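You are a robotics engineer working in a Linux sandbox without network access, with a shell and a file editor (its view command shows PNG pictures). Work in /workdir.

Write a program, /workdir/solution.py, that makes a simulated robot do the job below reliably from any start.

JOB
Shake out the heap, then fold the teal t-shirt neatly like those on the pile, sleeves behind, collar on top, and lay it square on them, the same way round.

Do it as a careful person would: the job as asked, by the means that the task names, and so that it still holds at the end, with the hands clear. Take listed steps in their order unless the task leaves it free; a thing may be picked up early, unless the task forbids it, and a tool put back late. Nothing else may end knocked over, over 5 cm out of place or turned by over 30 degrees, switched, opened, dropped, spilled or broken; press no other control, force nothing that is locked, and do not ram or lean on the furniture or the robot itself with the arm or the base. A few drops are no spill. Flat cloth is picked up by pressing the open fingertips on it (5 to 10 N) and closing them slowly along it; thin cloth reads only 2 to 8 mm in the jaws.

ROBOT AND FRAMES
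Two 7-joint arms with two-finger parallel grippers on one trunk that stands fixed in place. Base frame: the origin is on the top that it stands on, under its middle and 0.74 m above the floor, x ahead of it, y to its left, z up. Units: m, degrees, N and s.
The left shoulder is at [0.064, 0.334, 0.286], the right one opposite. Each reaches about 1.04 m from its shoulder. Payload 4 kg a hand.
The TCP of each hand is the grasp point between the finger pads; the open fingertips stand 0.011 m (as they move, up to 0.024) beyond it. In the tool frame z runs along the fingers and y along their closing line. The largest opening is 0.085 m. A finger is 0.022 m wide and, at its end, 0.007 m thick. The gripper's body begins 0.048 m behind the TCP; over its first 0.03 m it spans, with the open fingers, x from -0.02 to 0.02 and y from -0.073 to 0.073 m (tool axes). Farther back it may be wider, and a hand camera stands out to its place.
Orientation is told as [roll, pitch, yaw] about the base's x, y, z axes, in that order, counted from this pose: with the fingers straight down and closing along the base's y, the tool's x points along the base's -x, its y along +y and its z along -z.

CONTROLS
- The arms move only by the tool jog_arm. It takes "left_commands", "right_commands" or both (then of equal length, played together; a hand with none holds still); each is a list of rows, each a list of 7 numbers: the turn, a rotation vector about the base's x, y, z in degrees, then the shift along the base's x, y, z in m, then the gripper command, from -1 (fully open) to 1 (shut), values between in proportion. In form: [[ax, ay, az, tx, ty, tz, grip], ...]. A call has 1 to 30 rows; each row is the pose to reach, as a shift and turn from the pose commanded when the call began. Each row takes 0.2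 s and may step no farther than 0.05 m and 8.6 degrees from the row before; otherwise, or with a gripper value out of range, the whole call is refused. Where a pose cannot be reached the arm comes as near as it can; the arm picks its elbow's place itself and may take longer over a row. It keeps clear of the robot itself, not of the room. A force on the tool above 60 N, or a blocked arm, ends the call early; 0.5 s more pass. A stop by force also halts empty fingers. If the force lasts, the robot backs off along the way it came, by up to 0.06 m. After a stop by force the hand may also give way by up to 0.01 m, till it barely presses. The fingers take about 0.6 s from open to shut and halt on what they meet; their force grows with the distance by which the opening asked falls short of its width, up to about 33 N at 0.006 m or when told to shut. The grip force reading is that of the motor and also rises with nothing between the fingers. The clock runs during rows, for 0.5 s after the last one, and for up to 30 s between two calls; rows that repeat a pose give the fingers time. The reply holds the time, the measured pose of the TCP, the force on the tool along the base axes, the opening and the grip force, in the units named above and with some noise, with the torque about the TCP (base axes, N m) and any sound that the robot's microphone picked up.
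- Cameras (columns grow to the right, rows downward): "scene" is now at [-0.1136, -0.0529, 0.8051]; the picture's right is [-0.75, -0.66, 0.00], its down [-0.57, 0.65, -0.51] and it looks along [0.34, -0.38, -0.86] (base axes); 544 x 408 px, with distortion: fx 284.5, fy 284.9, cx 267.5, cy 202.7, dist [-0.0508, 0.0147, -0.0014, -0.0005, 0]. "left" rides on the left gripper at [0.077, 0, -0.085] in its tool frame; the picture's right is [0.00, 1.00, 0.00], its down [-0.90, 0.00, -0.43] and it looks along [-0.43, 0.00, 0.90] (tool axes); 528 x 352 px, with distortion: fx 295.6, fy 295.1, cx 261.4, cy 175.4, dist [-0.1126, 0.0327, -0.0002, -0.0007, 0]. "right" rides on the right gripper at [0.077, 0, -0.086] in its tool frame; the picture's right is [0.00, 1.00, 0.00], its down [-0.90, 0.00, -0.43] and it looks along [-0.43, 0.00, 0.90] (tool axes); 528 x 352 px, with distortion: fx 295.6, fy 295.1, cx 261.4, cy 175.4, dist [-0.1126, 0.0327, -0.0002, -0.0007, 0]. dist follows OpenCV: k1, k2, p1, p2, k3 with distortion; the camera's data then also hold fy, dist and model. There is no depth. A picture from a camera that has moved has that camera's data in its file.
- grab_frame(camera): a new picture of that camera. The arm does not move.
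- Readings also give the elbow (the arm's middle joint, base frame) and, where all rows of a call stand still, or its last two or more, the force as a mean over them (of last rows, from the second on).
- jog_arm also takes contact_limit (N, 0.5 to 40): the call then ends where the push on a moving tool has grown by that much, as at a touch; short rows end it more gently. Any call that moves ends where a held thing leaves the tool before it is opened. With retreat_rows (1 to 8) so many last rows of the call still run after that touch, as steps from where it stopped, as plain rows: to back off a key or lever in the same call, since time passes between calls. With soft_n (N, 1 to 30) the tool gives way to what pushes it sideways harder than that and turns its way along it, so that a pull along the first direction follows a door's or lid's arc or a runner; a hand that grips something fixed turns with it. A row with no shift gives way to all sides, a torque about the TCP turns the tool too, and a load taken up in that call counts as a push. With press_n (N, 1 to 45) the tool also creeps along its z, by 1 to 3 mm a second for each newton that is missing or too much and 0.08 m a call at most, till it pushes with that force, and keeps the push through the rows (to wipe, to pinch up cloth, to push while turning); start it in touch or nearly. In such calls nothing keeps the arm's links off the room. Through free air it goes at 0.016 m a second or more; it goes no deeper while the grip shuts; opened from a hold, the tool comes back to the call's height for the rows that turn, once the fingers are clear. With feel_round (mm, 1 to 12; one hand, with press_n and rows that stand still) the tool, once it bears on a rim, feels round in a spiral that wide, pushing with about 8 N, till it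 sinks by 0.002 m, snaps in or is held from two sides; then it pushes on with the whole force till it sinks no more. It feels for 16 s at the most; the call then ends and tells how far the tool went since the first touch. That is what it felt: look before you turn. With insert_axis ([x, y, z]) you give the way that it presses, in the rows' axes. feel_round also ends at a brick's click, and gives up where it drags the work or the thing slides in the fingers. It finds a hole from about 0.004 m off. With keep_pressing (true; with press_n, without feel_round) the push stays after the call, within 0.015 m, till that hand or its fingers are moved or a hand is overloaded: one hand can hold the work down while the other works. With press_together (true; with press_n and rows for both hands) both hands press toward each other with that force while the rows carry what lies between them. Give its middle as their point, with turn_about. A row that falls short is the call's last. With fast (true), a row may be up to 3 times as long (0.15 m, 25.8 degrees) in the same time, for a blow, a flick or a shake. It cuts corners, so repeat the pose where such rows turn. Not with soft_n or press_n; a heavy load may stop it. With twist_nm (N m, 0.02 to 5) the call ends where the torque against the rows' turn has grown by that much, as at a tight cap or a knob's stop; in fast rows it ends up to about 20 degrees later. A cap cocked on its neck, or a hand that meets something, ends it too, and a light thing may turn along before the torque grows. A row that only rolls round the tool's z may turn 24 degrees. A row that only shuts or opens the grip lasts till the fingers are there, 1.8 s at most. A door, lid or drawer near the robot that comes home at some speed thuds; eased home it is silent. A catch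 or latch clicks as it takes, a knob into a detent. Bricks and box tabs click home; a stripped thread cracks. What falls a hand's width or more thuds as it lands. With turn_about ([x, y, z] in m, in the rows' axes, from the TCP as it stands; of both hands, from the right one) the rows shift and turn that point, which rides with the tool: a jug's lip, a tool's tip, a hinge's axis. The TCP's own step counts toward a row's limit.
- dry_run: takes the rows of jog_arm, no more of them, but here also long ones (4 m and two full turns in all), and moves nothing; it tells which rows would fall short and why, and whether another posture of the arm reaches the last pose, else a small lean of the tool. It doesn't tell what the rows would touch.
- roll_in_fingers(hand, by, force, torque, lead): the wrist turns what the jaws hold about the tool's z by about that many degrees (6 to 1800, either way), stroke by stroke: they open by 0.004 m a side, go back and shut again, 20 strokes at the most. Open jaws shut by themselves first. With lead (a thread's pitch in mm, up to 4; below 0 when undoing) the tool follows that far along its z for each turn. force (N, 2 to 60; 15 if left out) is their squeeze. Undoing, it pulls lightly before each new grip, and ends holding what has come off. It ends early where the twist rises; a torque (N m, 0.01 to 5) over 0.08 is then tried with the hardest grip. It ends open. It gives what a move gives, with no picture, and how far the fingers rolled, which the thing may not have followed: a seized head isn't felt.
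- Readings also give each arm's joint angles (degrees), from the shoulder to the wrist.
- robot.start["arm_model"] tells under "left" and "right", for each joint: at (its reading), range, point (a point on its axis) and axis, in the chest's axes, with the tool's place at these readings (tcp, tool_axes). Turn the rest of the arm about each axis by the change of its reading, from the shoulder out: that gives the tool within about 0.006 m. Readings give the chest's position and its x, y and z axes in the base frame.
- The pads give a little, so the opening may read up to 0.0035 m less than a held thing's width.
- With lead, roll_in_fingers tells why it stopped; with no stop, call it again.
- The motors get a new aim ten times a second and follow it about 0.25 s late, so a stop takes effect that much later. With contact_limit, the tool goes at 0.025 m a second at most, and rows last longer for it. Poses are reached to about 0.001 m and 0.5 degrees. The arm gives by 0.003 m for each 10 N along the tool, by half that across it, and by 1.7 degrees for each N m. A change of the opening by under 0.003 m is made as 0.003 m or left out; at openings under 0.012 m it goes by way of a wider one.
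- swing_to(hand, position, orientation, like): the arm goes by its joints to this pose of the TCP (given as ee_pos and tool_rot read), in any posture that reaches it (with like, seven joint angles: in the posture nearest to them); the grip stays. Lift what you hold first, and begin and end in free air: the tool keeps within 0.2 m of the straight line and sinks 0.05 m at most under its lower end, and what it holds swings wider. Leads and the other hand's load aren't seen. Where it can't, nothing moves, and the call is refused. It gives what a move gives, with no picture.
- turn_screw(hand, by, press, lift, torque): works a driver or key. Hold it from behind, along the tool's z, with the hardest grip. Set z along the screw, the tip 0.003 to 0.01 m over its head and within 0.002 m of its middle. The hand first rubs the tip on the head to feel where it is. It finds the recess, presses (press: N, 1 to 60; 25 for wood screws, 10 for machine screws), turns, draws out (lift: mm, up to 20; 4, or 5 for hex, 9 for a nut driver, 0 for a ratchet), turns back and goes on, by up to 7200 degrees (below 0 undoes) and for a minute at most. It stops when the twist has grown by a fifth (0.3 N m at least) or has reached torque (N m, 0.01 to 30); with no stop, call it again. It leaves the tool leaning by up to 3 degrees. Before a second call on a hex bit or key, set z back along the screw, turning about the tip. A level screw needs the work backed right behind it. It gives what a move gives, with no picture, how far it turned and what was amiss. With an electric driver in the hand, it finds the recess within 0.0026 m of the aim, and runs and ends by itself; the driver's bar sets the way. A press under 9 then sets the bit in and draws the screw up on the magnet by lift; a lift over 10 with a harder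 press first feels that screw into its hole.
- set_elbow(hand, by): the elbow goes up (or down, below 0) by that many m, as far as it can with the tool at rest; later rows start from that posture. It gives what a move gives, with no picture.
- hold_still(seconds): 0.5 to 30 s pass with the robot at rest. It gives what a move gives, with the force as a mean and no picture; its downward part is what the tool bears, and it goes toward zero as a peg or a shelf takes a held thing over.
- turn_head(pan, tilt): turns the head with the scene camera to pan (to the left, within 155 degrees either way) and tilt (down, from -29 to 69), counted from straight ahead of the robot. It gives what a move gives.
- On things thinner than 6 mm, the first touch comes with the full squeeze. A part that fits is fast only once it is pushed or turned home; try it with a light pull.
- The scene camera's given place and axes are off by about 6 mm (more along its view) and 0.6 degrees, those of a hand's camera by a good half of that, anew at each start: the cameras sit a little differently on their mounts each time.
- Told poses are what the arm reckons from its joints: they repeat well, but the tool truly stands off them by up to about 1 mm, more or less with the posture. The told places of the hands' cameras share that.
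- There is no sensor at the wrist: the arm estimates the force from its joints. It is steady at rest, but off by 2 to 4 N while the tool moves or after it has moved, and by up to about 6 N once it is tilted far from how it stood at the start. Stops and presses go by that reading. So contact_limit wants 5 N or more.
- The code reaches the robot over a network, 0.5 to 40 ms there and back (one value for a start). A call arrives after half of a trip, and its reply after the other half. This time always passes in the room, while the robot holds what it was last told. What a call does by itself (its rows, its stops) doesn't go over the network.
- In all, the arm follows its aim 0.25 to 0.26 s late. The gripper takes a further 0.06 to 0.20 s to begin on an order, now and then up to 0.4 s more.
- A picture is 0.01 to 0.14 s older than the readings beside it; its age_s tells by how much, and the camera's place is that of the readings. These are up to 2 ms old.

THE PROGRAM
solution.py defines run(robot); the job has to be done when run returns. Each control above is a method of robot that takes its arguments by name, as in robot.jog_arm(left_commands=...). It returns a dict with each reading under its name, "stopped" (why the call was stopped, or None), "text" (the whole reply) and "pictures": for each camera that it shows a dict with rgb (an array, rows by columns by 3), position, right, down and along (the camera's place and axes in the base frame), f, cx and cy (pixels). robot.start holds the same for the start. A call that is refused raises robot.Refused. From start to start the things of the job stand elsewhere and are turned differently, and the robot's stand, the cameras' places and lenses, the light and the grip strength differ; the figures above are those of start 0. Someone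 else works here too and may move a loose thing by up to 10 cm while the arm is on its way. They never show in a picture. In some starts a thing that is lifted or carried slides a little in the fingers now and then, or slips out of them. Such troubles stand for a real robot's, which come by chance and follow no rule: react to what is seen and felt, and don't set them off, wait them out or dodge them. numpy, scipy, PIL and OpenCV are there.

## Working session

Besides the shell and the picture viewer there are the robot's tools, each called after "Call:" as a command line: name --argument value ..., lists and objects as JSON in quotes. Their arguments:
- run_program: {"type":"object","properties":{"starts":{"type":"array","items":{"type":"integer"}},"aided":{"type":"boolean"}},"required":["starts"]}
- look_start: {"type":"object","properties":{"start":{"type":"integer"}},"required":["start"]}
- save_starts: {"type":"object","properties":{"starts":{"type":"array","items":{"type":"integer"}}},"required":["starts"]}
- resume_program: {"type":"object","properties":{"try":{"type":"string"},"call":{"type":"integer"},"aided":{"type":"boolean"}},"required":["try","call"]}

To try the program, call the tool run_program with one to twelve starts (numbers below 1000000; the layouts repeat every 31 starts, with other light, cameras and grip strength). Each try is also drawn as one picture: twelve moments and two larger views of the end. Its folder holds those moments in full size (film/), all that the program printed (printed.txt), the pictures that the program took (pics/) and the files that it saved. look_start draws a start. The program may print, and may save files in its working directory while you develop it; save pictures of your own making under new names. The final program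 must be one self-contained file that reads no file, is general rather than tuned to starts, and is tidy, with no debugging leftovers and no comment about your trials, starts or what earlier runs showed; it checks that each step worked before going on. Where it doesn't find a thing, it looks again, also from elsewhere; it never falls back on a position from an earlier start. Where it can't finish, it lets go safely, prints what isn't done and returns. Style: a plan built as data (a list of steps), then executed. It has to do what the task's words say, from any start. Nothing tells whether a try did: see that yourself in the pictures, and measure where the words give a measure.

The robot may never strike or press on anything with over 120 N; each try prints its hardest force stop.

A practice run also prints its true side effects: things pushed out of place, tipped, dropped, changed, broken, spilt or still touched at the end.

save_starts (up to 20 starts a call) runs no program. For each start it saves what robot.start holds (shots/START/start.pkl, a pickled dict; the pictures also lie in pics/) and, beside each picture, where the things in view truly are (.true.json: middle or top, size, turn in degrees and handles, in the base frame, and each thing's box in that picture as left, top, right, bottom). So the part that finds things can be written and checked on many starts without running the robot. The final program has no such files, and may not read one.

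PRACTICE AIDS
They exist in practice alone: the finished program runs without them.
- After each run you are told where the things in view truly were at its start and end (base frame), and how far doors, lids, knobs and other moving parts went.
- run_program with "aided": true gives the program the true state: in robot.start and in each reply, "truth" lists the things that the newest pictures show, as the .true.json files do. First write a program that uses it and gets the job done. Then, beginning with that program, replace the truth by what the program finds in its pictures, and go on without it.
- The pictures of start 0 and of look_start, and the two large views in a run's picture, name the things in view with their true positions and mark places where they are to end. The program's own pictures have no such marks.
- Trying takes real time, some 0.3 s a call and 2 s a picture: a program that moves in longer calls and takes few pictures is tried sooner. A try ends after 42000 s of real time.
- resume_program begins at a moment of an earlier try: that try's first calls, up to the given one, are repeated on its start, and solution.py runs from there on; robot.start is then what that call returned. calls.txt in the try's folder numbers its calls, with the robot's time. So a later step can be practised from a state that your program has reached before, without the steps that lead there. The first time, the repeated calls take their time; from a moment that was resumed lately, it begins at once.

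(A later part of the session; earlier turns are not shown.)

```bash
cd /workdir; cat src/f_steps.py src/g_plan.py src/z_dev.py src/v4.py src/build.sh
```

```text
# ---------------------------------------------------------------- the steps

STRETCH_FORCE = 5.0
SHAKE = [(0.1, -0.03), (-0.01, 0.005)] * 2 + [(0.0, 0.0)] * 3       # out and up, row by row
MOVED = 0.1
PRINT_AREA = 0.002                          # this much of the print shows that the front is up


def ring(middle, radius):
    return middle + radius * heading(np.arange(0, 360, 30))


def bounds(points, margin):
    """Points round a cloud of points, a margin out from it."""
    ways = heading(np.arange(0, 360, 30))
    return points[(points @ ways.T).argmax(0)] + margin * ways


class Job:
    """What is known of the scene, and the steps that the plan is made of."""

    def __init__(self, robot):
        self.rig = Rig(robot)
        self.table = self.pile = self.pile_view = None
        self.around = None          # points round the shirt, as last seen or laid
        self.shaken_lay = None      # where to lay it once it is shaken out
        self.flat_lays = {}         # where to lay it for folding, going forward or not
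        self.view = None            # the newest view from above
        self.laid = None            # the frame along which the shirt was last laid
        self.flat = None            # the shirt's own frame, once it lies flat
        self.outline = None         # its edge, but for what the pile confuses
        self.length, self.drape = SHIRT_LENGTH, 0.0

    # ---- looking

    def look(self, points, angle=0.0, height=CLOTH_HEIGHT, shun=None):
        hand = self.rig.stand_over(points, shun)
        middle = (points.min(0) + points.max(0)) / 2
        self.view = TopView(self.rig.picture(hand), Frame(middle, angle), height)
        return self.view, hand

    def survey(self):
        """Find the table and all teal cloth with the head's camera; gives points round the cloth."""
        rig = self.rig
        pan, tilt = rig.state['head pan, tilt']
        for turn in (None, 0, 50, -50, 100, -100):
            if turn is not None:
                rig.travel({hand: rig.rests(hand)[-1] for hand in HANDS})
                rig.call('turn_head', pan=float(np.clip(pan + turn, -150, 150)), tilt=tilt)
            picture = rig.picture('scene')
            view = TopView(picture, Frame(np.zeros(2), 0.0), 0.02, half=1.0, cell=0.005)
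            cloth = np.any([np.zeros_like(view.clear)] + view.pieces(view.teal), 0)
            if view.area(cloth) > 0.025 and norm(np.ptp(view.xy[cloth], axis=0)) > 0.3:
                self.table = self.table or find_table(picture)
                return bounds(view.xy[cloth], 0.04)
        raise Trouble("I can't see the heap and the pile")

    def pile_in(self, view, near):
        """The filled outline and the print of the printed, oblong thing nearest to a place."""
        found = [(norm(view.xy[whole].mean(0) - near), whole, whole & view.printed)
                 for whole in view.garments()
                 if view.area(whole & view.printed) > PRINT_AREA and view.area(whole) < 0.075]
        if not found:
            raise Trouble("I can't make out the pile", 'find')
        return min(found, key=lambda thing: thing[0])[1:]

    def measure_pile(self, near):
        """Find the pile's edges from above, and its height from how its print shifts."""
        rig = self.rig
        view, hand = self.look(ring(near, 0.19), height=0.04)
        whole, printed = self.pile_in(view, near)
        if self.pile is None:
            goals = {each: rig.pose(each) for each in HANDS}
            across = lifted(heading(goals[hand][3] + 90), 0.0)
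            shifted = [goals[hand] + np.r_[way * across, 0, 0, 0] for way in (0.11, -0.11)]
            goals[hand] = min(shifted, key=lambda pose: Arm(hand, pose).strain() + Arm(hand, pose).crowding(
                Arm(other_hand(hand), goals[other_hand(hand)]).balls))
            rig.travel(goals)
            top = level_of(view.picture, rig.picture(hand), view.xy[view.morph(printed, cv2.MORPH_DILATE, 0.008)])
        else:
            top = self.pile.top
        view = TopView(view.picture, view.frame, 0.7 * top)
        whole, printed = self.pile_in(view, near)
        to_collar = view.xy[whole].mean(0) - view.xy[printed].mean(0)
        self.pile = rig.pile = replace(fit_box(view.outline(whole), bearing(to_collar), 20), top=top)
        self.pile_view = TopView(view.picture, self.pile, top, half=0.16)

    def shirt_in(self, view):
        """The loose shirt's cells, print included, and those of its print."""
        pile = view.covered_by(self.pile, 0.012)
        parts = [part for part in view.pieces(view.cloth) if view.area(part & ~pile) > 0.004]
        if not parts:
            raise Trouble("I can't see the shirt", 'find')
        return parts[0], parts[0] & view.printed_anew(self.pile_view)

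    def look_at_shirt(self, angle=0.0, height=CLOTH_HEIGHT):
        """A view of the whole shirt, taken anew from elsewhere if some of it is hidden."""
        shun = None
        for _ in range(3):
            view, hand = self.look(self.around, angle, height, shun)
            shirt, printed = self.shirt_in(view)
            loose = shirt & ~view.covered_by(self.pile, 0.012)
            self.around = bounds(view.xy[loose], 0.03)
            rim = view.morph(loose, cv2.MORPH_DILATE, 0.006) & ~view.morph(shirt, cv2.MORPH_DILATE, 0.002)
            if (~view.clear[rim]).mean() < 0.15:
                break
            shun = hand if shun is None else None
        outline = view.outline(shirt)
        self.outline = outline[~view.sample(view.covered_by(self.pile, 0.018), outline)]
        return view, shirt, printed

    def out(self, side, station):
        """How far the flat shirt's edge lies from its axis."""
        s, t = self.flat.of(self.outline)
        return farthest(side * t, s, station)

    def centre(self, stations):
        """Set the shirt's frame at its collar, midway between its sides."""
        for _ in range(2):
            self.flat = Frame(self.flat.at(self.flat.of(self.outline)[0].min()), self.flat.angle)
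            middles = np.array([(self.out(1, s) - self.out(-1, s)) / 2 for s in stations])
            s, t = stations[np.isfinite(middles)], middles[np.isfinite(middles)]
            if len(s) < 2:
                raise Trouble("I can't make out the shirt's sides", 'shake')
            slope = np.mean((s - s.mean()) * t) / (s.var() + 0.001)
            self.flat = Frame(self.flat.at(0.0, t.mean() - slope * s.mean()),
                              self.flat.angle + np.degrees(np.arctan(slope)))

    def far_end(self, places, least, otherwise):
        """Where the shirt ends along its axis, at some places across it."""
        s, t = self.flat.of(self.outline)
        ends = np.array([farthest(s - least, t, place) + least for place in places])
        return np.nanmin(ends) if np.isfinite(ends).any() else otherwise

    def shift_under(self, hand, xy):
        """By about how much the cloth round a point lies otherwise than in the last view."""
        then = self.view
        now = TopView(self.rig.picture(hand), Frame(xy, 0.0), then.height, half=0.1)
        seen = now.clear & then.sample(then.clear & ~then.covered_by(self.pile, 0.02), now.xy)
        differ = (now.teal != then.sample(then.teal, now.xy)) & seen & ~now.covered_by(self.pile, 0.02)
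        return 2 * now.cell * ndimage.distance_transform_edt(differ)[norm(now.xy - xy) < 0.04].max()

    def free_corners(self, view, shirt):
        beside = ~view.covered_by(self.pile, 0.02)
        return [corner for corner in corners(view.outline(shirt)) if view.sample(beside, corner.point)]

    # ---- handling

    def hold(self):
        """The middle between the hands, the way that they face and their distance."""
        left, right = (self.rig.pose(hand)[:3] for hand in HANDS)
        return np.array([*(left + right) / 2, bearing(left - right) - 90, norm(left - right)])

    def route_on(self, keys):
        """A route that goes on from where the hands are, with the cameras on the same sides."""
        for hand, track in keys.items():
            pose = self.rig.pose(hand)
            turn = 180 * round((pose[3] - track[0].yaw) / 180)
            here = Key(pose[:3], pose[3], lean=pose[4:], freedom='fixed')
            keys[hand] = [here] + [replace(key, yaw=key.yaw + turn) for key in track]
        return solve(keys, self.pile, turns=(0,))

    def stretch(self, most):
        """Draw the hands apart till the cloth is taut; gives the hold."""
        hold = self.hold()
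        self.rig.play(self.rig.rows(self.route_on(hold_keys([[*hold[:4], most]])), 1),
                      contact_limit=STRETCH_FORCE)
        if not all(self.rig.holds(hand) for hand in HANDS):
            raise Trouble('the shirt slipped out as it was drawn taut')
        return self.hold()

    def shake(self, hold, slack):
        rows, frame = {}, Frame(np.zeros(2), hold[3])
        way = np.sign(frame.of(EASIEST - hold[:2])[0]) or 1.0
        for hand, inward in zip(HANDS, (-slack / 2, slack / 2)):
            moves = [lifted(frame.at(way * out, inward), up) for out, up in SHAKE]
            rows[hand] = np.r_[self.rig.pose(hand), 0] + np.pad(moves, ((0, 0), (0, 4)))
        self.rig.arrive(rows, fast=True)

    def grasp(self, route, firm=True):
        """Go over a route's pinches, see that the cloth is still there and take it."""
        self.rig.approach(route)
        for hand, keys in route.keys.items():
            if self.shift_under(hand, keys[1].point[:2]) > MOVED:
                raise Trouble('the shirt has been moved', 'find')
        self.rig.pinch(route, firm)

    def shake_and_lay(self, lay, route, lift_count):
        """Pick the shirt up by two points, draw it taut, shake it and lay it down."""
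        rig = self.rig
        self.grasp(route)
        self.laid = lay.frame
        self.around = bounds(lay.frame.at(*mirrored(FLAT_EDGE * [lay.run / SHIRT_LENGTH, 1]).T), 0.04)
        rig.follow(route, 2, lift_count)
        rig.raise_elbows()
        hold = self.stretch(lay.width + 0.1)
        self.shake(hold, 0.012)
        lay = replace(lay, width=hold[4] - 0.008)
        rig.follow(self.route_on(lay.lay_keys(self.pile, hold[3])), 1)
        return hold[4]

    def run_tracks(self, tracks, firm=True):
        route = solve_either(tracks, self.pile)
        self.grasp(route, firm)
        self.rig.follow(route, 2)

    def let_go(self):
        """Put down what the hands hold, open them and raise them clear of the cloth."""
        rig = self.rig
        holding = [hand for hand in HANDS if rig.holds(hand)]
        keys = {}
        for hand in HANDS:
            pose = rig.pose(hand)
            here = Key(pose[:3], pose[3], max(rig.gap[hand], 0.035), pose[4:])
            keys[hand] = [replace(here, point=lifted(pose[:2], max(pose[2], HOVER)))] * 4
            if hand in holding:
                low = replace(here, point=lifted(pose[:2], min(pose[2], 0.1)), gap=0.0)
                keys[hand] = [low] + release_keys(low, 0.035)
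        rig.play(rig.rows(self.route_on(keys), 1))
        if holding:
            self.around = ring(np.mean([rig.pose(hand)[:2] for hand in holding], 0), 0.3)

    # ---- steps

    def get_ready(self):
        self.rig.travel({hand: self.rig.rests(hand)[2] for hand in HANDS})

    def find(self):
        cloth = self.survey()
        view, _ = self.look(cloth, height=0.03)
        whole, _ = self.pile_in(view, self.pile.origin if self.pile else view.frame.origin)
        self.measure_pile(view.xy[whole].mean(0))
        self.around = bounds(view.xy[self.shirt_in(view)[0] & ~view.covered_by(self.pile, 0.025)], 0.04)
        self.flat_lays = {forward: plan_flat_lay(self.table, self.pile, forward) for forward in (True, False)}
        self.shaken_lay = plan_shaken_lay(self.table, self.pile, self.flat_lays)

    def shake_out(self):
        view, shirt, _ = self.look_at_shirt()
        lay = self.shaken_lay
        pairs = sorted(itertools.combinations(self.free_corners(view, shirt), 2),
                       key=lambda pair: -norm(pair[0].point - pair[1].point))
        grips = np.array([corner.point + Tune.tip_inset * corner.inward for corner in pairs[0]])
        route, count = min((lay.route(order, self.pile, PINCH_GAP, 60) for order in (grips, grips[::-1])),
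                           key=lambda option: option[0].cost)
        self.shake_and_lay(lay, route, count)

    def spread(self):
        view, shirt, printed = self.look_at_shirt(self.laid.angle)
        s, t = self.laid.of(self.outline)
        low = s < s.min() + 0.12
        hem = np.array([self.outline[low][np.argmax(side * t[low] - 1.3 * s[low])] for side in (1, -1)])
        if not 0.25 < norm(hem[0] - hem[1]) < 0.35:
            raise Trouble("the hem doesn't lie out straight", 'shake')
        across = unit(hem[0] - hem[1])
        inward = heading(bearing(across) - 90)
        grips = hem + Tune.hem_inset * inward + np.outer([-0.022, 0.022], across)
        front = inward if view.area(printed) > PRINT_AREA else -inward
        _, lay, route, count = spreads(grips, front, self.flat_lays, self.pile, Tune.hem_gap)
        self.shake_and_lay(lay, route, count)
        self.flat, self.laid = lay.frame, Frame(lay.frame.at(lay.run), lay.frame.angle + 180)

    def measure_flat(self):
        view, shirt, printed = self.look_at_shirt(self.flat.angle)
        self.centre(np.r_[0.012, 0.02, np.arange(0.23, 0.39, 0.02)])
        self.length = np.mean([self.far_end([t], 0.3, 0.0) for t in (0.125, -0.125)])
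        widths = np.array([self.out(1, s) + self.out(-1, s) for s in (0.06, 0.12, 0.25, 0.3, 0.36)])
        if self.length < 0.38 or (widths < [0.22, 0.31, 0.26, 0.26, 0.25]).any():
            raise Trouble("the shirt doesn't lie flat", 'spread')
        if view.area(printed) > PRINT_AREA:
            raise Trouble('the shirt lies face up', 'spread')
        self.drape = 0.02 if self.pile.outside(self.flat.at(0.33)) < 0 else 0.0

    def fold_side(self, side):
        s, t = self.flat.of(self.outline)
        hem_at = s[np.argmax(np.where(side * t > 0.1, s + side * t, -1))] - 0.018
        edges = [(station, self.out(side, station)) for station in (SLEEVE_AT, hem_at)]
        width = self.pile.width
        creases = np.array([width / 2, width / 2 - self.drape / 2])
        if side < 0:
            opposite = np.array([self.out(1, SLEEVE_AT), self.out(1, hem_at - 0.02)])
            creases = np.where(np.abs(opposite - width / 2) < 0.035, width - opposite, creases - [0, 0.008])
        self.run_tracks(side_tracks(self.flat, side, edges, creases, self.pile), firm=False)
        self.look_at_shirt(self.flat.angle)

    def fold_half(self):
        self.centre(np.arange(0.05, 0.39, 0.02))
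        width = np.nanmedian([self.out(1, s) + self.out(-1, s) for s in (0.08, 0.3, 0.34, 0.38)])
        hems = [self.far_end(side * np.array([0.05, 0.065]), 0.3, self.length) for side in (1, -1)]
        self.run_tracks(half_tracks(self.flat, hems, width, self.pile, self.drape))
        self.around = ring(self.flat.at(0.1), 0.17)

    def lay_on_pile(self):
        self.look_at_shirt(self.flat.angle, 0.018)
        self.centre(np.arange(0.05, 0.19, 0.02))
        length = self.far_end([-0.02, 0.02], 0.14, Tune.half_at - self.drape / 2)
        folded = Box(self.flat.at(length / 2), self.flat.angle + 180, length, self.pile.width)
        self.run_tracks(carry_tracks(folded, False, self.pile))

    def check(self):
        self.look(ring(self.pile.origin, 0.17), self.pile.angle, self.pile.top + 0.02)


# ---------------------------------------------------------------- the plan

@dataclass
class Step:
    name: str
    aim: str
    action: object
    fallback: str       # the step to go back to, unless the trouble names another
    arguments: tuple = ()


PLAN = [
    Step('ready', 'bring the arms into their working posture', Job.get_ready, 'find'),
    Step('find', 'find the heap and the pile', Job.find, 'find'),
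    Step('shake', 'shake out the heap', Job.shake_out, 'shake'),
    Step('spread', 'lay the shirt out face down', Job.spread, 'shake'),
    Step('measure', 'see that it lies flat', Job.measure_flat, 'spread'),
    Step('left side', 'fold one side and its sleeve onto the back', Job.fold_side, 'measure', (1,)),
    Step('right side', 'fold the other side onto the back', Job.fold_side, 'right side', (-1,)),
    Step('half', 'fold it in half, collar on top', Job.fold_half, 'half'),
    Step('stack', 'lay it square on the pile', Job.lay_on_pile, 'stack'),
    Step('check', 'see that it lies square on the pile', Job.check, 'check'),
]
MOST_SETBACKS = 2


def run(robot):
    job, names = Job(robot), [step.name for step in PLAN]
    index = setbacks = 0
    while index < len(PLAN):
        step = PLAN[index]
        try:
            step.action(job, *step.arguments)
            index += 1
        except Trouble as trouble:
            job.let_go()
            setbacks += 1
            if setbacks > MOST_SETBACKS:
                print(f'Giving up, as {trouble}. Not done:', '; '.join(s.aim for s in PLAN[index:]))
                return
            index = names.index(trouble.then or step.fallback)

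# ================================================================ DEV
import time, traceback
_LOG=open('log.txt','w',buffering=1); _T0=time.time(); _JOB=[None]; _N=[0]; _STEP=['']
def _r(x):
    if isinstance(x,np.ndarray): return np.round(x,3).tolist()
    if isinstance(x,(float,np.floating)): return round(float(x),3)
    return x
def log(*a):
    t=_JOB[0].rig.state['time_s'] if _JOB[0] else 0
    print('%6.1f %5.0f'%(t,time.time()-_T0),*[_r(x) for x in a],file=_LOG)
def _hands(rig):
    return ' '.join('%s w%.4f g%.0f z%.3f F%s'%(h[0],rig.state[h+'_width'],rig.state[h+'_gripper_force'],rig.state[h+'_ee_pos'][2],rig.state[h+'_contact_force']) for h in HANDS)
_call=Rig.call
def _call2(self,name,**a):
    try: out=_call(self,name,**a)
    except Trouble as e: log('   REFUSED',name,a.get('hand'),_r(np.array(a.get('position',0))),str(e)[:260]); raise
    if out.get('stopped'): log('   STOP',name,out['stopped'][:120])
    for l in out.get('text','').split('\n'):
        if name!='set_elbow' and 'out of reach' in l or 'sound' in l or 'heard' in l or 'short' in l: log('   NOTE',l[:200])
    if name=='set_elbow' or name=='swing_to' and self.elbow_drift(a['hand'])>0.03: log('  ',name,a['hand'],self.elbow_drift(a['hand']),self.state[a['hand']+'_joint angles'])
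    if name=='jog_arm':
        for h in HANDS:
            e=norm(Arm(h,self.pose(h)).elbow-self.state[h+'_elbow'])
            if e>0.13 and h+'_commands' in a: log('   elbow off',h,e,'twist',round(float(Arm(h,self.pose(h)).twist)),self.state[h+'_joint angles'])
    if name=='grab_frame' and self.state.get(a['camera']+'_ee_pos',[0,0,1])[2]>0.22:
        for t in out.get('truth') or []:
            if t['name']=='teal t-shirt': log('   truth own',t['own_corners'],'neck',t['neck'],'top',t['top_z'],'open',t['lies_open'],*(['corners',t['corners']] if _STEP[0] in ('stack','check') else []))
    return out
Rig.call=_call2
def _after(cls,name,f):
    g=getattr(cls,name)
    def w(self,*a,**k):
        out=g(self,*a,**k); f(self,out,*a,**k); return out
    setattr(cls,name,w)
_after(Rig,'work_fingers',lambda s,o,*a,**k:log('   fingers',_hands(s)))
_after(Job,'stretch',lambda s,o,*a:log('   taut',o[4],_hands(s.rig)))
_after(Job,'measure_pile',lambda s,o,*a:log('   pile',s.pile.origin,s.pile.angle,s.pile.length,s.pile.width,s.pile.top))
_app=Rig.approach
def _app2(self,route):
    log('   route %.1f'%route.cost,*['%s at %s yaw %.0f lean %.0f/%.0f'%(h[0],_r(p[1,:2]),p[1,3],norm(p[1,4:]),norm(p[:,4:]).max()) for h,p in route.poses.items()])
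    if _JOB[0] is not None and getattr(_JOB[0],'_view',None) is not None:
        v,name=_JOB[0]._view; im=cv2.imread(name)
        if im is not None:
            for h,p in route.poses.items():
                def px(xy): return tuple(int(round((v.ticks[-1]-c)/v.cell)) for c in v.frame.of(xy)[::-1])
                d=0.022*heading(p[1,3]+90); cv2.line(im,px(p[1,:2]-d),px(p[1,:2]+d),(0,0,255) if h=='left' else (255,0,255),1)
                cv2.circle(im,px(p[1,:2]),2,(0,0,255),-1)
            cv2.imwrite(name,im)
    return _app(self,route)
Rig.approach=_app2
def _saved(job,out,*a,**k):
    v=out[0]; _N[0]+=1; name='v%02d_%s.png'%(_N[0],_STEP[0].replace(' ',''))
    im=v.rgb[...,::-1].astype(np.uint8).copy(); im[~v.clear]//=2
    if job.pile is not None: im[(np.abs(job.pile.outside(v.xy))<0.001)&(np.indices(im.shape[:2]).sum(0)%6<2)]=(0,255,255)
    cv2.imwrite(name,im[::-1,::-1]); job._view=(v,name); log('   look',name,out[1],'eye',v.picture.position)
_after(Job,'look',_saved)
def _widths(job,*a,**k):
    s,t=job.flat.of(job.outline)
    log('   outline s',s.min(),s.max(),'len',job.length,' '.join('%.2f:%.0f/%.0f'%(st,-1000*job.out(-1,st),1000*job.out(1,st)) for st in (0.03,0.06,0.12,0.18,0.24,0.3,0.36,0.4)))
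_after(Job,'fold_side',_widths); _after(Job,'centre',_widths)
_after(Job,'shift_under',lambda s,o,*a:log('   shift',a[0],o))
for _s in PLAN:
    def _mk(st):
        def act(job,*a):
            _JOB[0]=job; _STEP[0]=st.name; log('STEP',st.name)
            try: return getattr(job,name)(*a)
            except Trouble as e: log('TROUBLE',e,'->',e.then,_hands(job.rig)); raise
            except Exception: log(traceback.format_exc()); raise
        name=st.action.__name__; return act
    _s.action=_mk(_s)
_IDS=@IDS@
def which(robot):
    v=np.array(robot.start['left_ee_pos']+robot.start['right_ee_pos'])
    return min(_IDS,key=lambda s:np.abs(np.array(_IDS[s])-v).sum())
_run=run
def run(robot):
    if 'variant' in globals(): variant(which(robot))
    _run(robot); log('END')
def _aim(job,*a,**k):
    log('   lays',{k:(_r(v.frame.origin),_r(v.frame.angle),v.forward,_r(v.cost)) for k,v in dict(job.flat_lays,shaken=job.shaken_lay).items() if v})
_after(Job,'find',_aim)
_S=[dict(side_gap=0.045,side_inset=0.017),dict(side_gap=0.045,side_inset=0.005),dict(side_gap=0.03,side_inset=0.008),dict(side_gap=0.03,side_inset=0.002),dict(side_gap=0.036,side_inset=0.005,side_lean=45)]
_P=[dict(hem_gap=0.045,hem_inset=0.018),dict(hem_gap=0.045,hem_inset=0.005),dict(hem_gap=0.032,hem_inset=0.004)]
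_V={5:(1,1,30,.10,20,0,0),8:(2,2,0,.13,20,1,0),13:(3,1,0,.10,0,0,30),17:(4,2,30,.13,0,1,30),27:(0,0,30,.10,20,1,0),0:(2,1,30,.10,20,0,0),29:(1,2,0,.10,20,0,30),14:(4,1,0,.13,20,0,0),
    1:(1,1,30,.10,20,0,0),3:(2,0,0,.10,20,1,0),16:(3,1,0,.13,20,0,30),11:(4,2,30,.10,0,1,30)}
def variant(s):
    v=_V.get(s,_V[5]); d=dict(_S[v[0]],**_P[v[1]],lay_lean=v[2],half_rise=v[3],half_lean=v[4],carry_two=bool(v[5]),carry_tilt=v[6])
    for k,x in d.items(): setattr(Tune,k,x)
    log('variant',s,d)
#!/bin/bash
# build.sh            -> clean solution.py ; build.sh dev [variant.py] -> with logging
cd /workdir/src
cat a_head.py b_arm.py c_robot.py d_vision.py e_routes.py f_steps.py g_plan.py > /tmp/sol.py
if [ "$1" = dev ]; then
python3 - "$2" <<'P'
import sys
ids=open('/workdir/dev/ids.py').read().split('\n')[0][4:]
open('/tmp/sol.py','a').write(open('z_dev.py').read().replace('@IDS@',ids)+(open(sys.argv[1]).read() if sys.argv[1] else ''))
P
fi
cp /tmp/sol.py ../solution.py; python3 -m py_compile ../solution.py && wc -l ../solution.py; rm -rf ../__pycache__
```

```bash
cd /workdir; cat src/t_mock.py src/t_lib.py src/t_plan.py; cat dev/sheet.py dev/pl.py; ls /tmp/src_014; ls runs | tail -30
```

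```text
"""python3 t_mock.py starts... : runs ../solution.py (dev build) on a kinematic mock"""
import sys,os,time,pickle,glob,json; sys.path.insert(0,'/workdir/dev')
from common import truth,load,loadpic
import numpy as np, cv2
SRC=open('/workdir/solution.py').read()
TAB=pickle.load(open('/workdir/dev/tables.pkl','rb'))
HEAP=np.array([(0.13,0),(0.11,0.05),(0.085,0.055),(0.06,0.08),(0.02,0.065),(-0.04,0.06),(-0.08,0.045),(-0.07,0.015),(-0.12,0.005),(-0.095,-0.075),(-0.075,-0.07),(-0.05,-0.087),(0.03,-0.095),(0.08,-0.075)])
def half(p): return np.array(list(p)+[(s,-t) for s,t in p[::-1]])
FLAT=half([(0.008,0),(0,0.055),(0.02,0.095),(0.06,0.16),(0.11,0.22),(0.18,0.2),(0.19,0.16),(0.415,0.16)])
SHAKEN=half([(0.03,0),(0.03,0.16),(0.22,0.165),(0.27,0.21),(0.33,0.21),(0.28,0.08),(0.24,0)])
DOTS=[((0.0,0),(230,225,50)),((0.02,-0.034),(40,170,90)),((0.06,-0.034),(45,125,220)),((0.08,0),(140,80,200)),((0.06,0.034),(200,60,65)),((0.02,0.034),(240,130,70))]
def terms(G,a,pile):
    g=type('g',(),G)
    body=g.gap_between(a.balls[...,:-1,:],g.ARM_RADII[:-1],g.BODY_BALLS[:,:3],g.BODY_BALLS[:,3])
    own=(g.norm(a.balls[...,:7,:]-a.shoulder)-g.ARM_RADII[:7]-0.07).min(-1)
    low=(a.balls[...,2:6,2]-g.ARM_RADII[2:6]).min(-1)
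    return 'span %.2f bend %.0f twist %.0f rad %.2f body %.3f own %.3f low %.3f'%(a.span,a.bend,a.twist,a.radius,body,own,low)
def mock(s):
    os.makedirs(f'/tmp/mock/{s}',exist_ok=True); os.chdir(f'/tmp/mock/{s}')
    for f in glob.glob('*.png'): os.remove(f)
    G={}; exec(SRC,G); g=type('g',(),G); Frame,R=G['Frame'],G['Rotation']
    tr=truth(s); p=[t for t in tr if 'folded' in t['name'] and t['centre'][2]>0.02][0]
    pile=G['Box'](np.array(p['centre'][:2]),p['yaw']+90,0.222,0.184,0.04)
    oc=np.array([t for t in tr if t['name']=='teal t-shirt'][0]['own_corners'])[:,:2]
    W=dict(frame=Frame(oc[2:].mean(0),G['bearing'](oc[3]-oc[2])),poly=HEAP,dots=None,taut=0.41)
    class Refused(Exception): pass
    class Rob:
        def __init__(self):
            self.start=load(s); self.st={k:v for k,v in self.start.items() if k!='pictures'}; self.t=0; self.cpu=time.process_time()
        def axes(self,h): return R.from_euler('xyz',self.st[h+'_tool_rot'],degrees=True).as_matrix()*[-1,1,-1]
        def put(self,h,pos,ax):
            st=self.st; st[h+'_ee_pos']=list(map(float,pos)); st[h+'_tool_rot']=R.from_matrix(ax*[-1,1,-1]).as_euler('xyz',degrees=True).tolist()
            lean=np.degrees(np.arccos(np.clip(-ax[2,2],-1,1)))*G['unit'](-ax[:2,2]); pose=np.r_[pos,0,lean]
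            x,y,_=ax[:,0]@G['tool_axes'](pose); pose[3]=-np.degrees(np.arctan2(y,x)); a=G['Arm'](h,pose)
            st[h+'_elbow']=a.elbow.tolist(); st[h+'_joint angles']=[0,10,0,90,0,80,float(a.twist)*(-1 if h=='left' else 1)]
            return a
        def out(self,dt,stopped=None,**k):
            self.t+=dt+time.process_time()-self.cpu; self.st['time_s']=self.t; o=dict(self.st,stopped=stopped,text='',**k); self.cpu=time.process_time(); return o
        def swing_to(self,hand,position,orientation,like):
            a=self.put(hand,position,R.from_euler('xyz',orientation,degrees=True).as_matrix()*[-1,1,-1]); return self.out(5)
        def set_elbow(self,**k): return self.out(2)
        def turn_head(self,**k): return self.out(1)
        def hold_still(self,seconds): return self.out(seconds)
        def jog_arm(self,fast=False,press_n=None,contact_limit=None,**k):
            c={h[:-9]:np.array(v) for h,v in k.items() if h.endswith('_commands')}; n=len(next(iter(c.values()))); m=3 if fast else 1; stopped=None
            base={h:(np.array(self.st[h+'_ee_pos']),self.axes(h)) for h in c}
            for h,rows in c.items():
                if len(rows)!=n or n>30: raise Refused('count')
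                r=np.vstack([np.zeros(7),rows]); q=R.from_rotvec(r[:,:3],degrees=True)
                if np.linalg.norm(np.diff(r[:,3:6],axis=0),axis=1).max()>0.05*m or np.degrees((q[1:]*q[:-1].inv()).magnitude()).max()>8.6*m: raise Refused('step too far')
            worst=0
            for i in range(n):
                A={h:self.put(h,base[h][0]+c[h][i,3:6],R.from_rotvec(c[h][i,:3],degrees=True).as_matrix()@base[h][1]) if h in c else self.put(h,np.array(self.st[h+'_ee_pos']),self.axes(h)) for h in ('left','right')}
                v=[float(A[h].strain(pile)) for h in A]+[float(A['left'].crowding(A['right'].balls))]
                if max(v)>worst: worst=max(v); why=np.round(v,1).tolist(),i,n,G['_STEP'][0],terms(G,A['left' if v[0]>v[1] else 'right'],pile)
                if contact_limit and len(c)==2 and np.linalg.norm(np.subtract(self.st['left_ee_pos'],self.st['right_ee_pos']))>W['taut']-0.035: stopped='force'; break
            if worst>4: G['log']('   MOCK strain l,r,crowd',why)
            for h in c:
                gap=(1-c[h][-1,6])*0.0425; self.st[h+'_width']=max(gap,0.004); self.st[h+'_gripper_force']=30 if gap<1e-4 else 0
            return self.out(0.2*n+0.5+(2 if press_n or contact_limit else 0),stopped)
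        def grab_frame(self,camera):
            if camera=='scene': return self.out(0,pictures=self.start['pictures'])
            t=time.process_time()
            d=dict(self.start['pictures'][camera]); ax=self.axes(camera); ca=ax@G['HAND_CAMERA_AXES']; ca/=np.linalg.norm(ca,axis=0)
            d.update(position=np.array(self.st[camera+'_ee_pos'])+ax@G['HAND_CAMERA'],right=ca[:,0],down=ca[:,1],along=ca[:,2])
            im=np.zeros_like(d['rgb']); im[:]=(190,155,105); d['rgb']=im; P=G['Picture'](d,np.zeros((0,3)),[],False)
            def poly(xy,z,col):
                xy=np.vstack([np.linspace(a,b,12) for a,b in zip(xy,np.roll(xy,-1,0))]); px=P.pixels(G['lifted'](xy,z)); px=px[px[:,0]>-9000]
                if len(px)>2: cv2.fillPoly(im,[np.round(px*16).astype(np.int32)],col,cv2.LINE_AA,4)
            def dots(f,z):
                for (a,b),col in DOTS: poly(G['ring'](f.at(a,b),0.018),z,col)
            poly(pile.at(*(np.array([(1,1),(1,-1),(-1,-1),(-1,1)])*[0.111,0.092]).T),0.03,(65,170,170)); dots(Frame(pile.at(-0.015),pile.angle+180),0.04)
            xy=W['frame'].at(*W['poly'].T); z=W.get('z',0.008)
            poly(xy,z,(65,170,170))
            if W['dots']: dots(W['dots'],z)
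            self.cpu+=time.process_time()-t
            return self.out(0,pictures={camera:d})
    Rob.Refused=Refused
    J=G['Job']; sal=J.shake_and_lay
    def sal2(self,lay,*a,**k):
        W['taut']=lay.width+0.01; o=sal(self,lay,*a,**k); W.update(frame=lay.frame if lay.run<0.35 else Frame(lay.frame.at(0.035),lay.frame.angle),poly=SHAKEN if lay.run<0.35 else FLAT,dots=None)
        if lay.run<0.35 and ((self.rig_first_left_is_3)!=lay.forward): W['dots']=Frame(lay.frame.at(0.2),lay.frame.angle+180)
        return o
    J.shake_and_lay=sal2
    pin=G['Rig'].pinch
    def pin2(self,route,*a,**k):
        job=G['_JOB'][0]; step=G['_STEP'][0]
        if os.environ.get('KEYS')==step:
            for h,ps in route.poses.items():
                for q in ps: a_=G['Arm'](h,q); G['log']('   MOCK key',h[0],np.round(q[:3],2).tolist(),np.round(q[3:]).tolist(),round(float(a_.strain(pile)),1),terms(G,a_,pile))
        if step=='shake': job.rig_first_left_is_3=bool(np.linalg.norm(route.poses['left'][1,:2]-oc[3])<0.06)
        if 'side' in step:
            k_=1 if 'left' in step else -1; q=W['poly'].copy(); q[:,1]=k_*np.minimum(k_*q[:,1],0.092); W['poly']=q
        if step=='half':
            f=W['frame']; W.update(frame=Frame(f.at(0.103),f.angle),poly=np.array([(1,1),(1,-1),(-1,-1),(-1,1)])*[0.103,0.092],dots=None,z=0.02)
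        if step=='stack': W.update(frame=pile,dots=Frame(pile.at(-0.015),pile.angle+180),z=0.06)
        return pin(self,route,*a,**k)
    G['Rig'].pinch=pin2
    try: G['run'](Rob())
    except Exception as e:
        import traceback; G['log']('CRASH',traceback.format_exc())
    return s
if __name__=='__main__':
    from multiprocessing import Pool
    cv2.setNumThreads(1)
    L=[int(a) for a in sys.argv[1:]] or list(range(31))
    for s in Pool(2).imap(mock,L):
        lines=open(f'/tmp/mock/{s}/log.txt').read().split('\n')
        print(s,'t',lines[-2].split()[0] if lines[-2].split() else '','routes',' '.join(l.split()[3] for l in lines if ' route ' in l),*['\n     '+l[15:190] for l in lines if 'TROUBLE' in l or 'MOCK' in l or 'Error' in l])
import sys,time,pickle,glob,json; sys.path.insert(0,'/workdir/dev')
from common import truth,loadpic,load
exec(''.join(open('/workdir/src/'+f).read() for f in ('a_head.py','b_arm.py','c_robot.py','d_vision.py','e_routes.py','f_steps.py','g_plan.py')))
def pic(path):
    return Picture(loadpic(path),BODY_BALLS[:,:3],BODY_BALLS[:,3],'scene' not in path)
def true_pile(s):
    p=[t for t in truth(s%31) if 'folded' in t['name'] and t['centre'][2]>0.02][0]
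    return Box(np.array(p['centre'][:2]),p['yaw']+90,0.229,0.189,0.042)
def draw(v,*masks):
    im=v.rgb[...,::-1].astype(np.uint8).copy()
    for m,c in zip(masks,[(0,0,255),(255,0,0),(0,255,255),(255,0,255),(255,255,255)]):
        im[m&~v.morph(m,cv2.MORPH_ERODE,0.001)]=c
    return np.ascontiguousarray(im[::-1,::-1])
from mont import mont
import sys,time,pickle; sys.path.insert(0,'../dev')
from common import truth
exec(open('a_head.py').read()+open('b_arm.py').read()+open('e_routes.py').read())
T=pickle.load(open('../dev/tables.pkl','rb'))
def world(s):
    tr=truth(s); p=[t for t in tr if 'folded' in t['name'] and t['centre'][2]>0.02][0]; sh=[t for t in tr if t['name']=='teal t-shirt'][0]
    th,lo,hi=T[s]; f=Frame(np.zeros(2),np.degrees(th))
    return Box(np.array(p['centre'][:2]),p['yaw']+90,0.229,0.189,0.042),sh,Box(f.at(*((lo+hi)/2)),f.angle,*(hi-lo))
def show(r):
    return '%5.1f'%r.cost+' '+' '.join('%s:%2.0f/%2.0f'%(h[0],norm(p[1,4:]),norm(p[:,4:]).max()) for h,p in r.poses.items())
if __name__=='__main__':
  for s in (1,2,3,4,6,11,16,18,21,26):
    pile,sh,table=world(s); oc=np.array(sh['own_corners'])[:,:2]
    t=time.time()
    g=np.array([oc[3],oc[2]]); line=g[0]-g[1]
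    r=solve(lift_keys(g,[0.36,0.08,0.38,bearing(line)-90,0.34],0.16),pile)
    print(s,'tips',g.round(2).tolist(),round(bearing(line)),show(r))
    for back in (0.0,0.04):
        f=Frame(pile.at(pile.length/2-0.43-back),pile.angle)
        lay=Lay(f,True,0.43,0.43,HEM_HOLD)
        a=solve(lay.keys(pile,0),pile)
        sides=[solve_either([fold_keys(f.at(0.1,k*0.175),f.at(0.1,k*0.01),f.angle,(0,0.006),0.06,30),fold_keys(f.at(0.41,k*0.13),f.at(0.41,k*0.04),f.angle+90,(0,0.048),0.06,30)],pile) for k in (1,-1)]
        half=solve_either([fold_keys(f.at(0.035,k*0.075),f.at(0.41,k*0.075),f.angle+90,(0,0.055),0.12,40) for k in (1,-1)],pile)
        print('    neck',f.origin.round(2),'lay',show(a),'| far',show(sides[0]),'| near',show(sides[1]),'| half',show(half),'| edge %.3f'%table.outside(f.at(0.12,0.195)),'post %.3f'%min(norm(f.at(0.03,-0.11)),norm(f.at(0.065,-0.18))))
    print('   %.2f s'%(time.time()-t))
def explain(r,pile):
    A={h:Arm(h,p) for h,p in r.poses.items()}
    for h,p in r.poses.items():
        a=A[h]; o=[b for k,b in A.items() if k!=h]
        body=gap_between(a.balls[...,:-1,:],ARM_RADII[:-1],BODY_BALLS[:,:3],BODY_BALLS[:,3])
        for i in range(len(p)):
            print('  ',h[0],p[i,:3].round(2),p[i,3:].round(),'span %.2f bend %3.0f tw %4.0f rad %.2f body %.3f strain %.1f'%(a.span[i],a.bend[i],a.twist[i],a.radius[i],body[i],a.strain(pile)[i]),'gap %.3f'%gap_between(a.balls,ARM_RADII,o[0].balls,ARM_RADII)[i] if o else '')
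"""sheet.py RUN start... : one row per start with its top views (cropped)"""
import sys,glob,cv2,numpy as np
run=sys.argv[1]; opts=dict(a.split('=') for a in sys.argv[2:] if '=' in a); starts=[a for a in sys.argv[2:] if '=' not in a]
skip=int(opts.get('skip',3)); n=int(opts.get('n',7)); size=int(opts.get('size',230)); crop=int(opts.get('crop',65))
rows=[]
for s in starts:
    fs=sorted(glob.glob(f'/workdir/runs/{run}_start{s}/v*.png'))[skip:]
    if 'only' in opts: fs=[f for f in fs if any(k in f.split('/')[-1] for k in opts['only'].split(','))]
    ims=[]
    for f in fs[:n]:
        im=cv2.imread(f); im=cv2.resize(im[crop:-crop,crop:-crop],(size,size),interpolation=cv2.INTER_AREA if size<im.shape[0]-2*crop else cv2.INTER_CUBIC)
        cv2.putText(im,s+':'+f.split('/')[-1][1:-4],(2,12),0,0.42,(0,0,255),1); ims.append(im)
    rows.append(np.hstack(ims+[np.zeros((size,size,3),np.uint8)]*(n-len(ims))))
cv2.imwrite('/workdir/pics/v.png',np.vstack(rows))
exec(open('/workdir/src/t_lib.py').read())
import sys
from multiprocessing import Pool
def one(s):
    p=pic(f'/workdir/shots/{s}/pics/000_scene.png')
    v=TopView(p,Frame(np.array([0.3,0.0]),0.0),0.0,half=0.56,cell=0.0035)
    im=draw(v)
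    def px(xy): return tuple(int(round((v.ticks[-1]-c)/v.cell)) for c in v.frame.of(np.array(xy))[::-1])
    T=find_table(p); P=replace(true_pile(s),length=0.222,width=0.186)
    def poly(f,pts,col):
        r=pts[0::2]; l=pts[1::2]; cv2.polylines(im,[np.array([px(f.at(*q)) for q in list(r)+list(l[::-1])])],True,col,1)
    t0=time.time(); b=plan_flat_lay(T,P,True); c=plan_flat_lay(T,P,False); a=plan_shaken_lay(T,P,{True:b,False:c}); print(s,round(time.time()-t0,1),end='; ',flush=True)
    poly(a.frame,mirrored([(0.03,0.155),(0.22,0.16),(0.29,0.19)]),(0,0,255))
    poly(b.frame,mirrored(FLAT_EDGE),(255,0,0))
    if c and c.cost<40: poly(c.frame,mirrored(FLAT_EDGE),(0,255,255))
    cv2.putText(im,'%d %s%.0f f%.0f b%.0f'%(s,'F' if a.forward else 'B',a.cost,b.cost,c.cost if c else -1),(5,20),0,0.6,(0,0,255),2); return im
L=[int(a) for a in sys.argv[1:]]
cv2.setNumThreads(1)
ims=Pool(2).map(one,L); ims+=[0*ims[0]]*(-len(ims)%5)
cv2.imwrite('/workdir/pics/v.png',np.vstack([np.hstack(ims[i:i+5]) for i in range(0,len(ims),5)]))
a_head.py
b_arm.py
build.sh
c_robot.py
d_vision.py
e_routes.py
f_steps.py
g_plan.py
t_lib.py
t_mock.py
t_plan.py
v0.py
v1.py
v2.py
z_dev.py
014_start25
014_start27
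014_start29
014_start4
014_start5
014_start7
015_start31
015_start32
015_start34
015_start35
015_start36
015_start39
015_start42
015_start45
015_start47
015_start49
015_start58
015_start60
016_start31
016_start32
016_start34
016_start36
016_start39
016_start42
016_start44
016_start45
016_start47
016_start48
016_start58
016_start60
```

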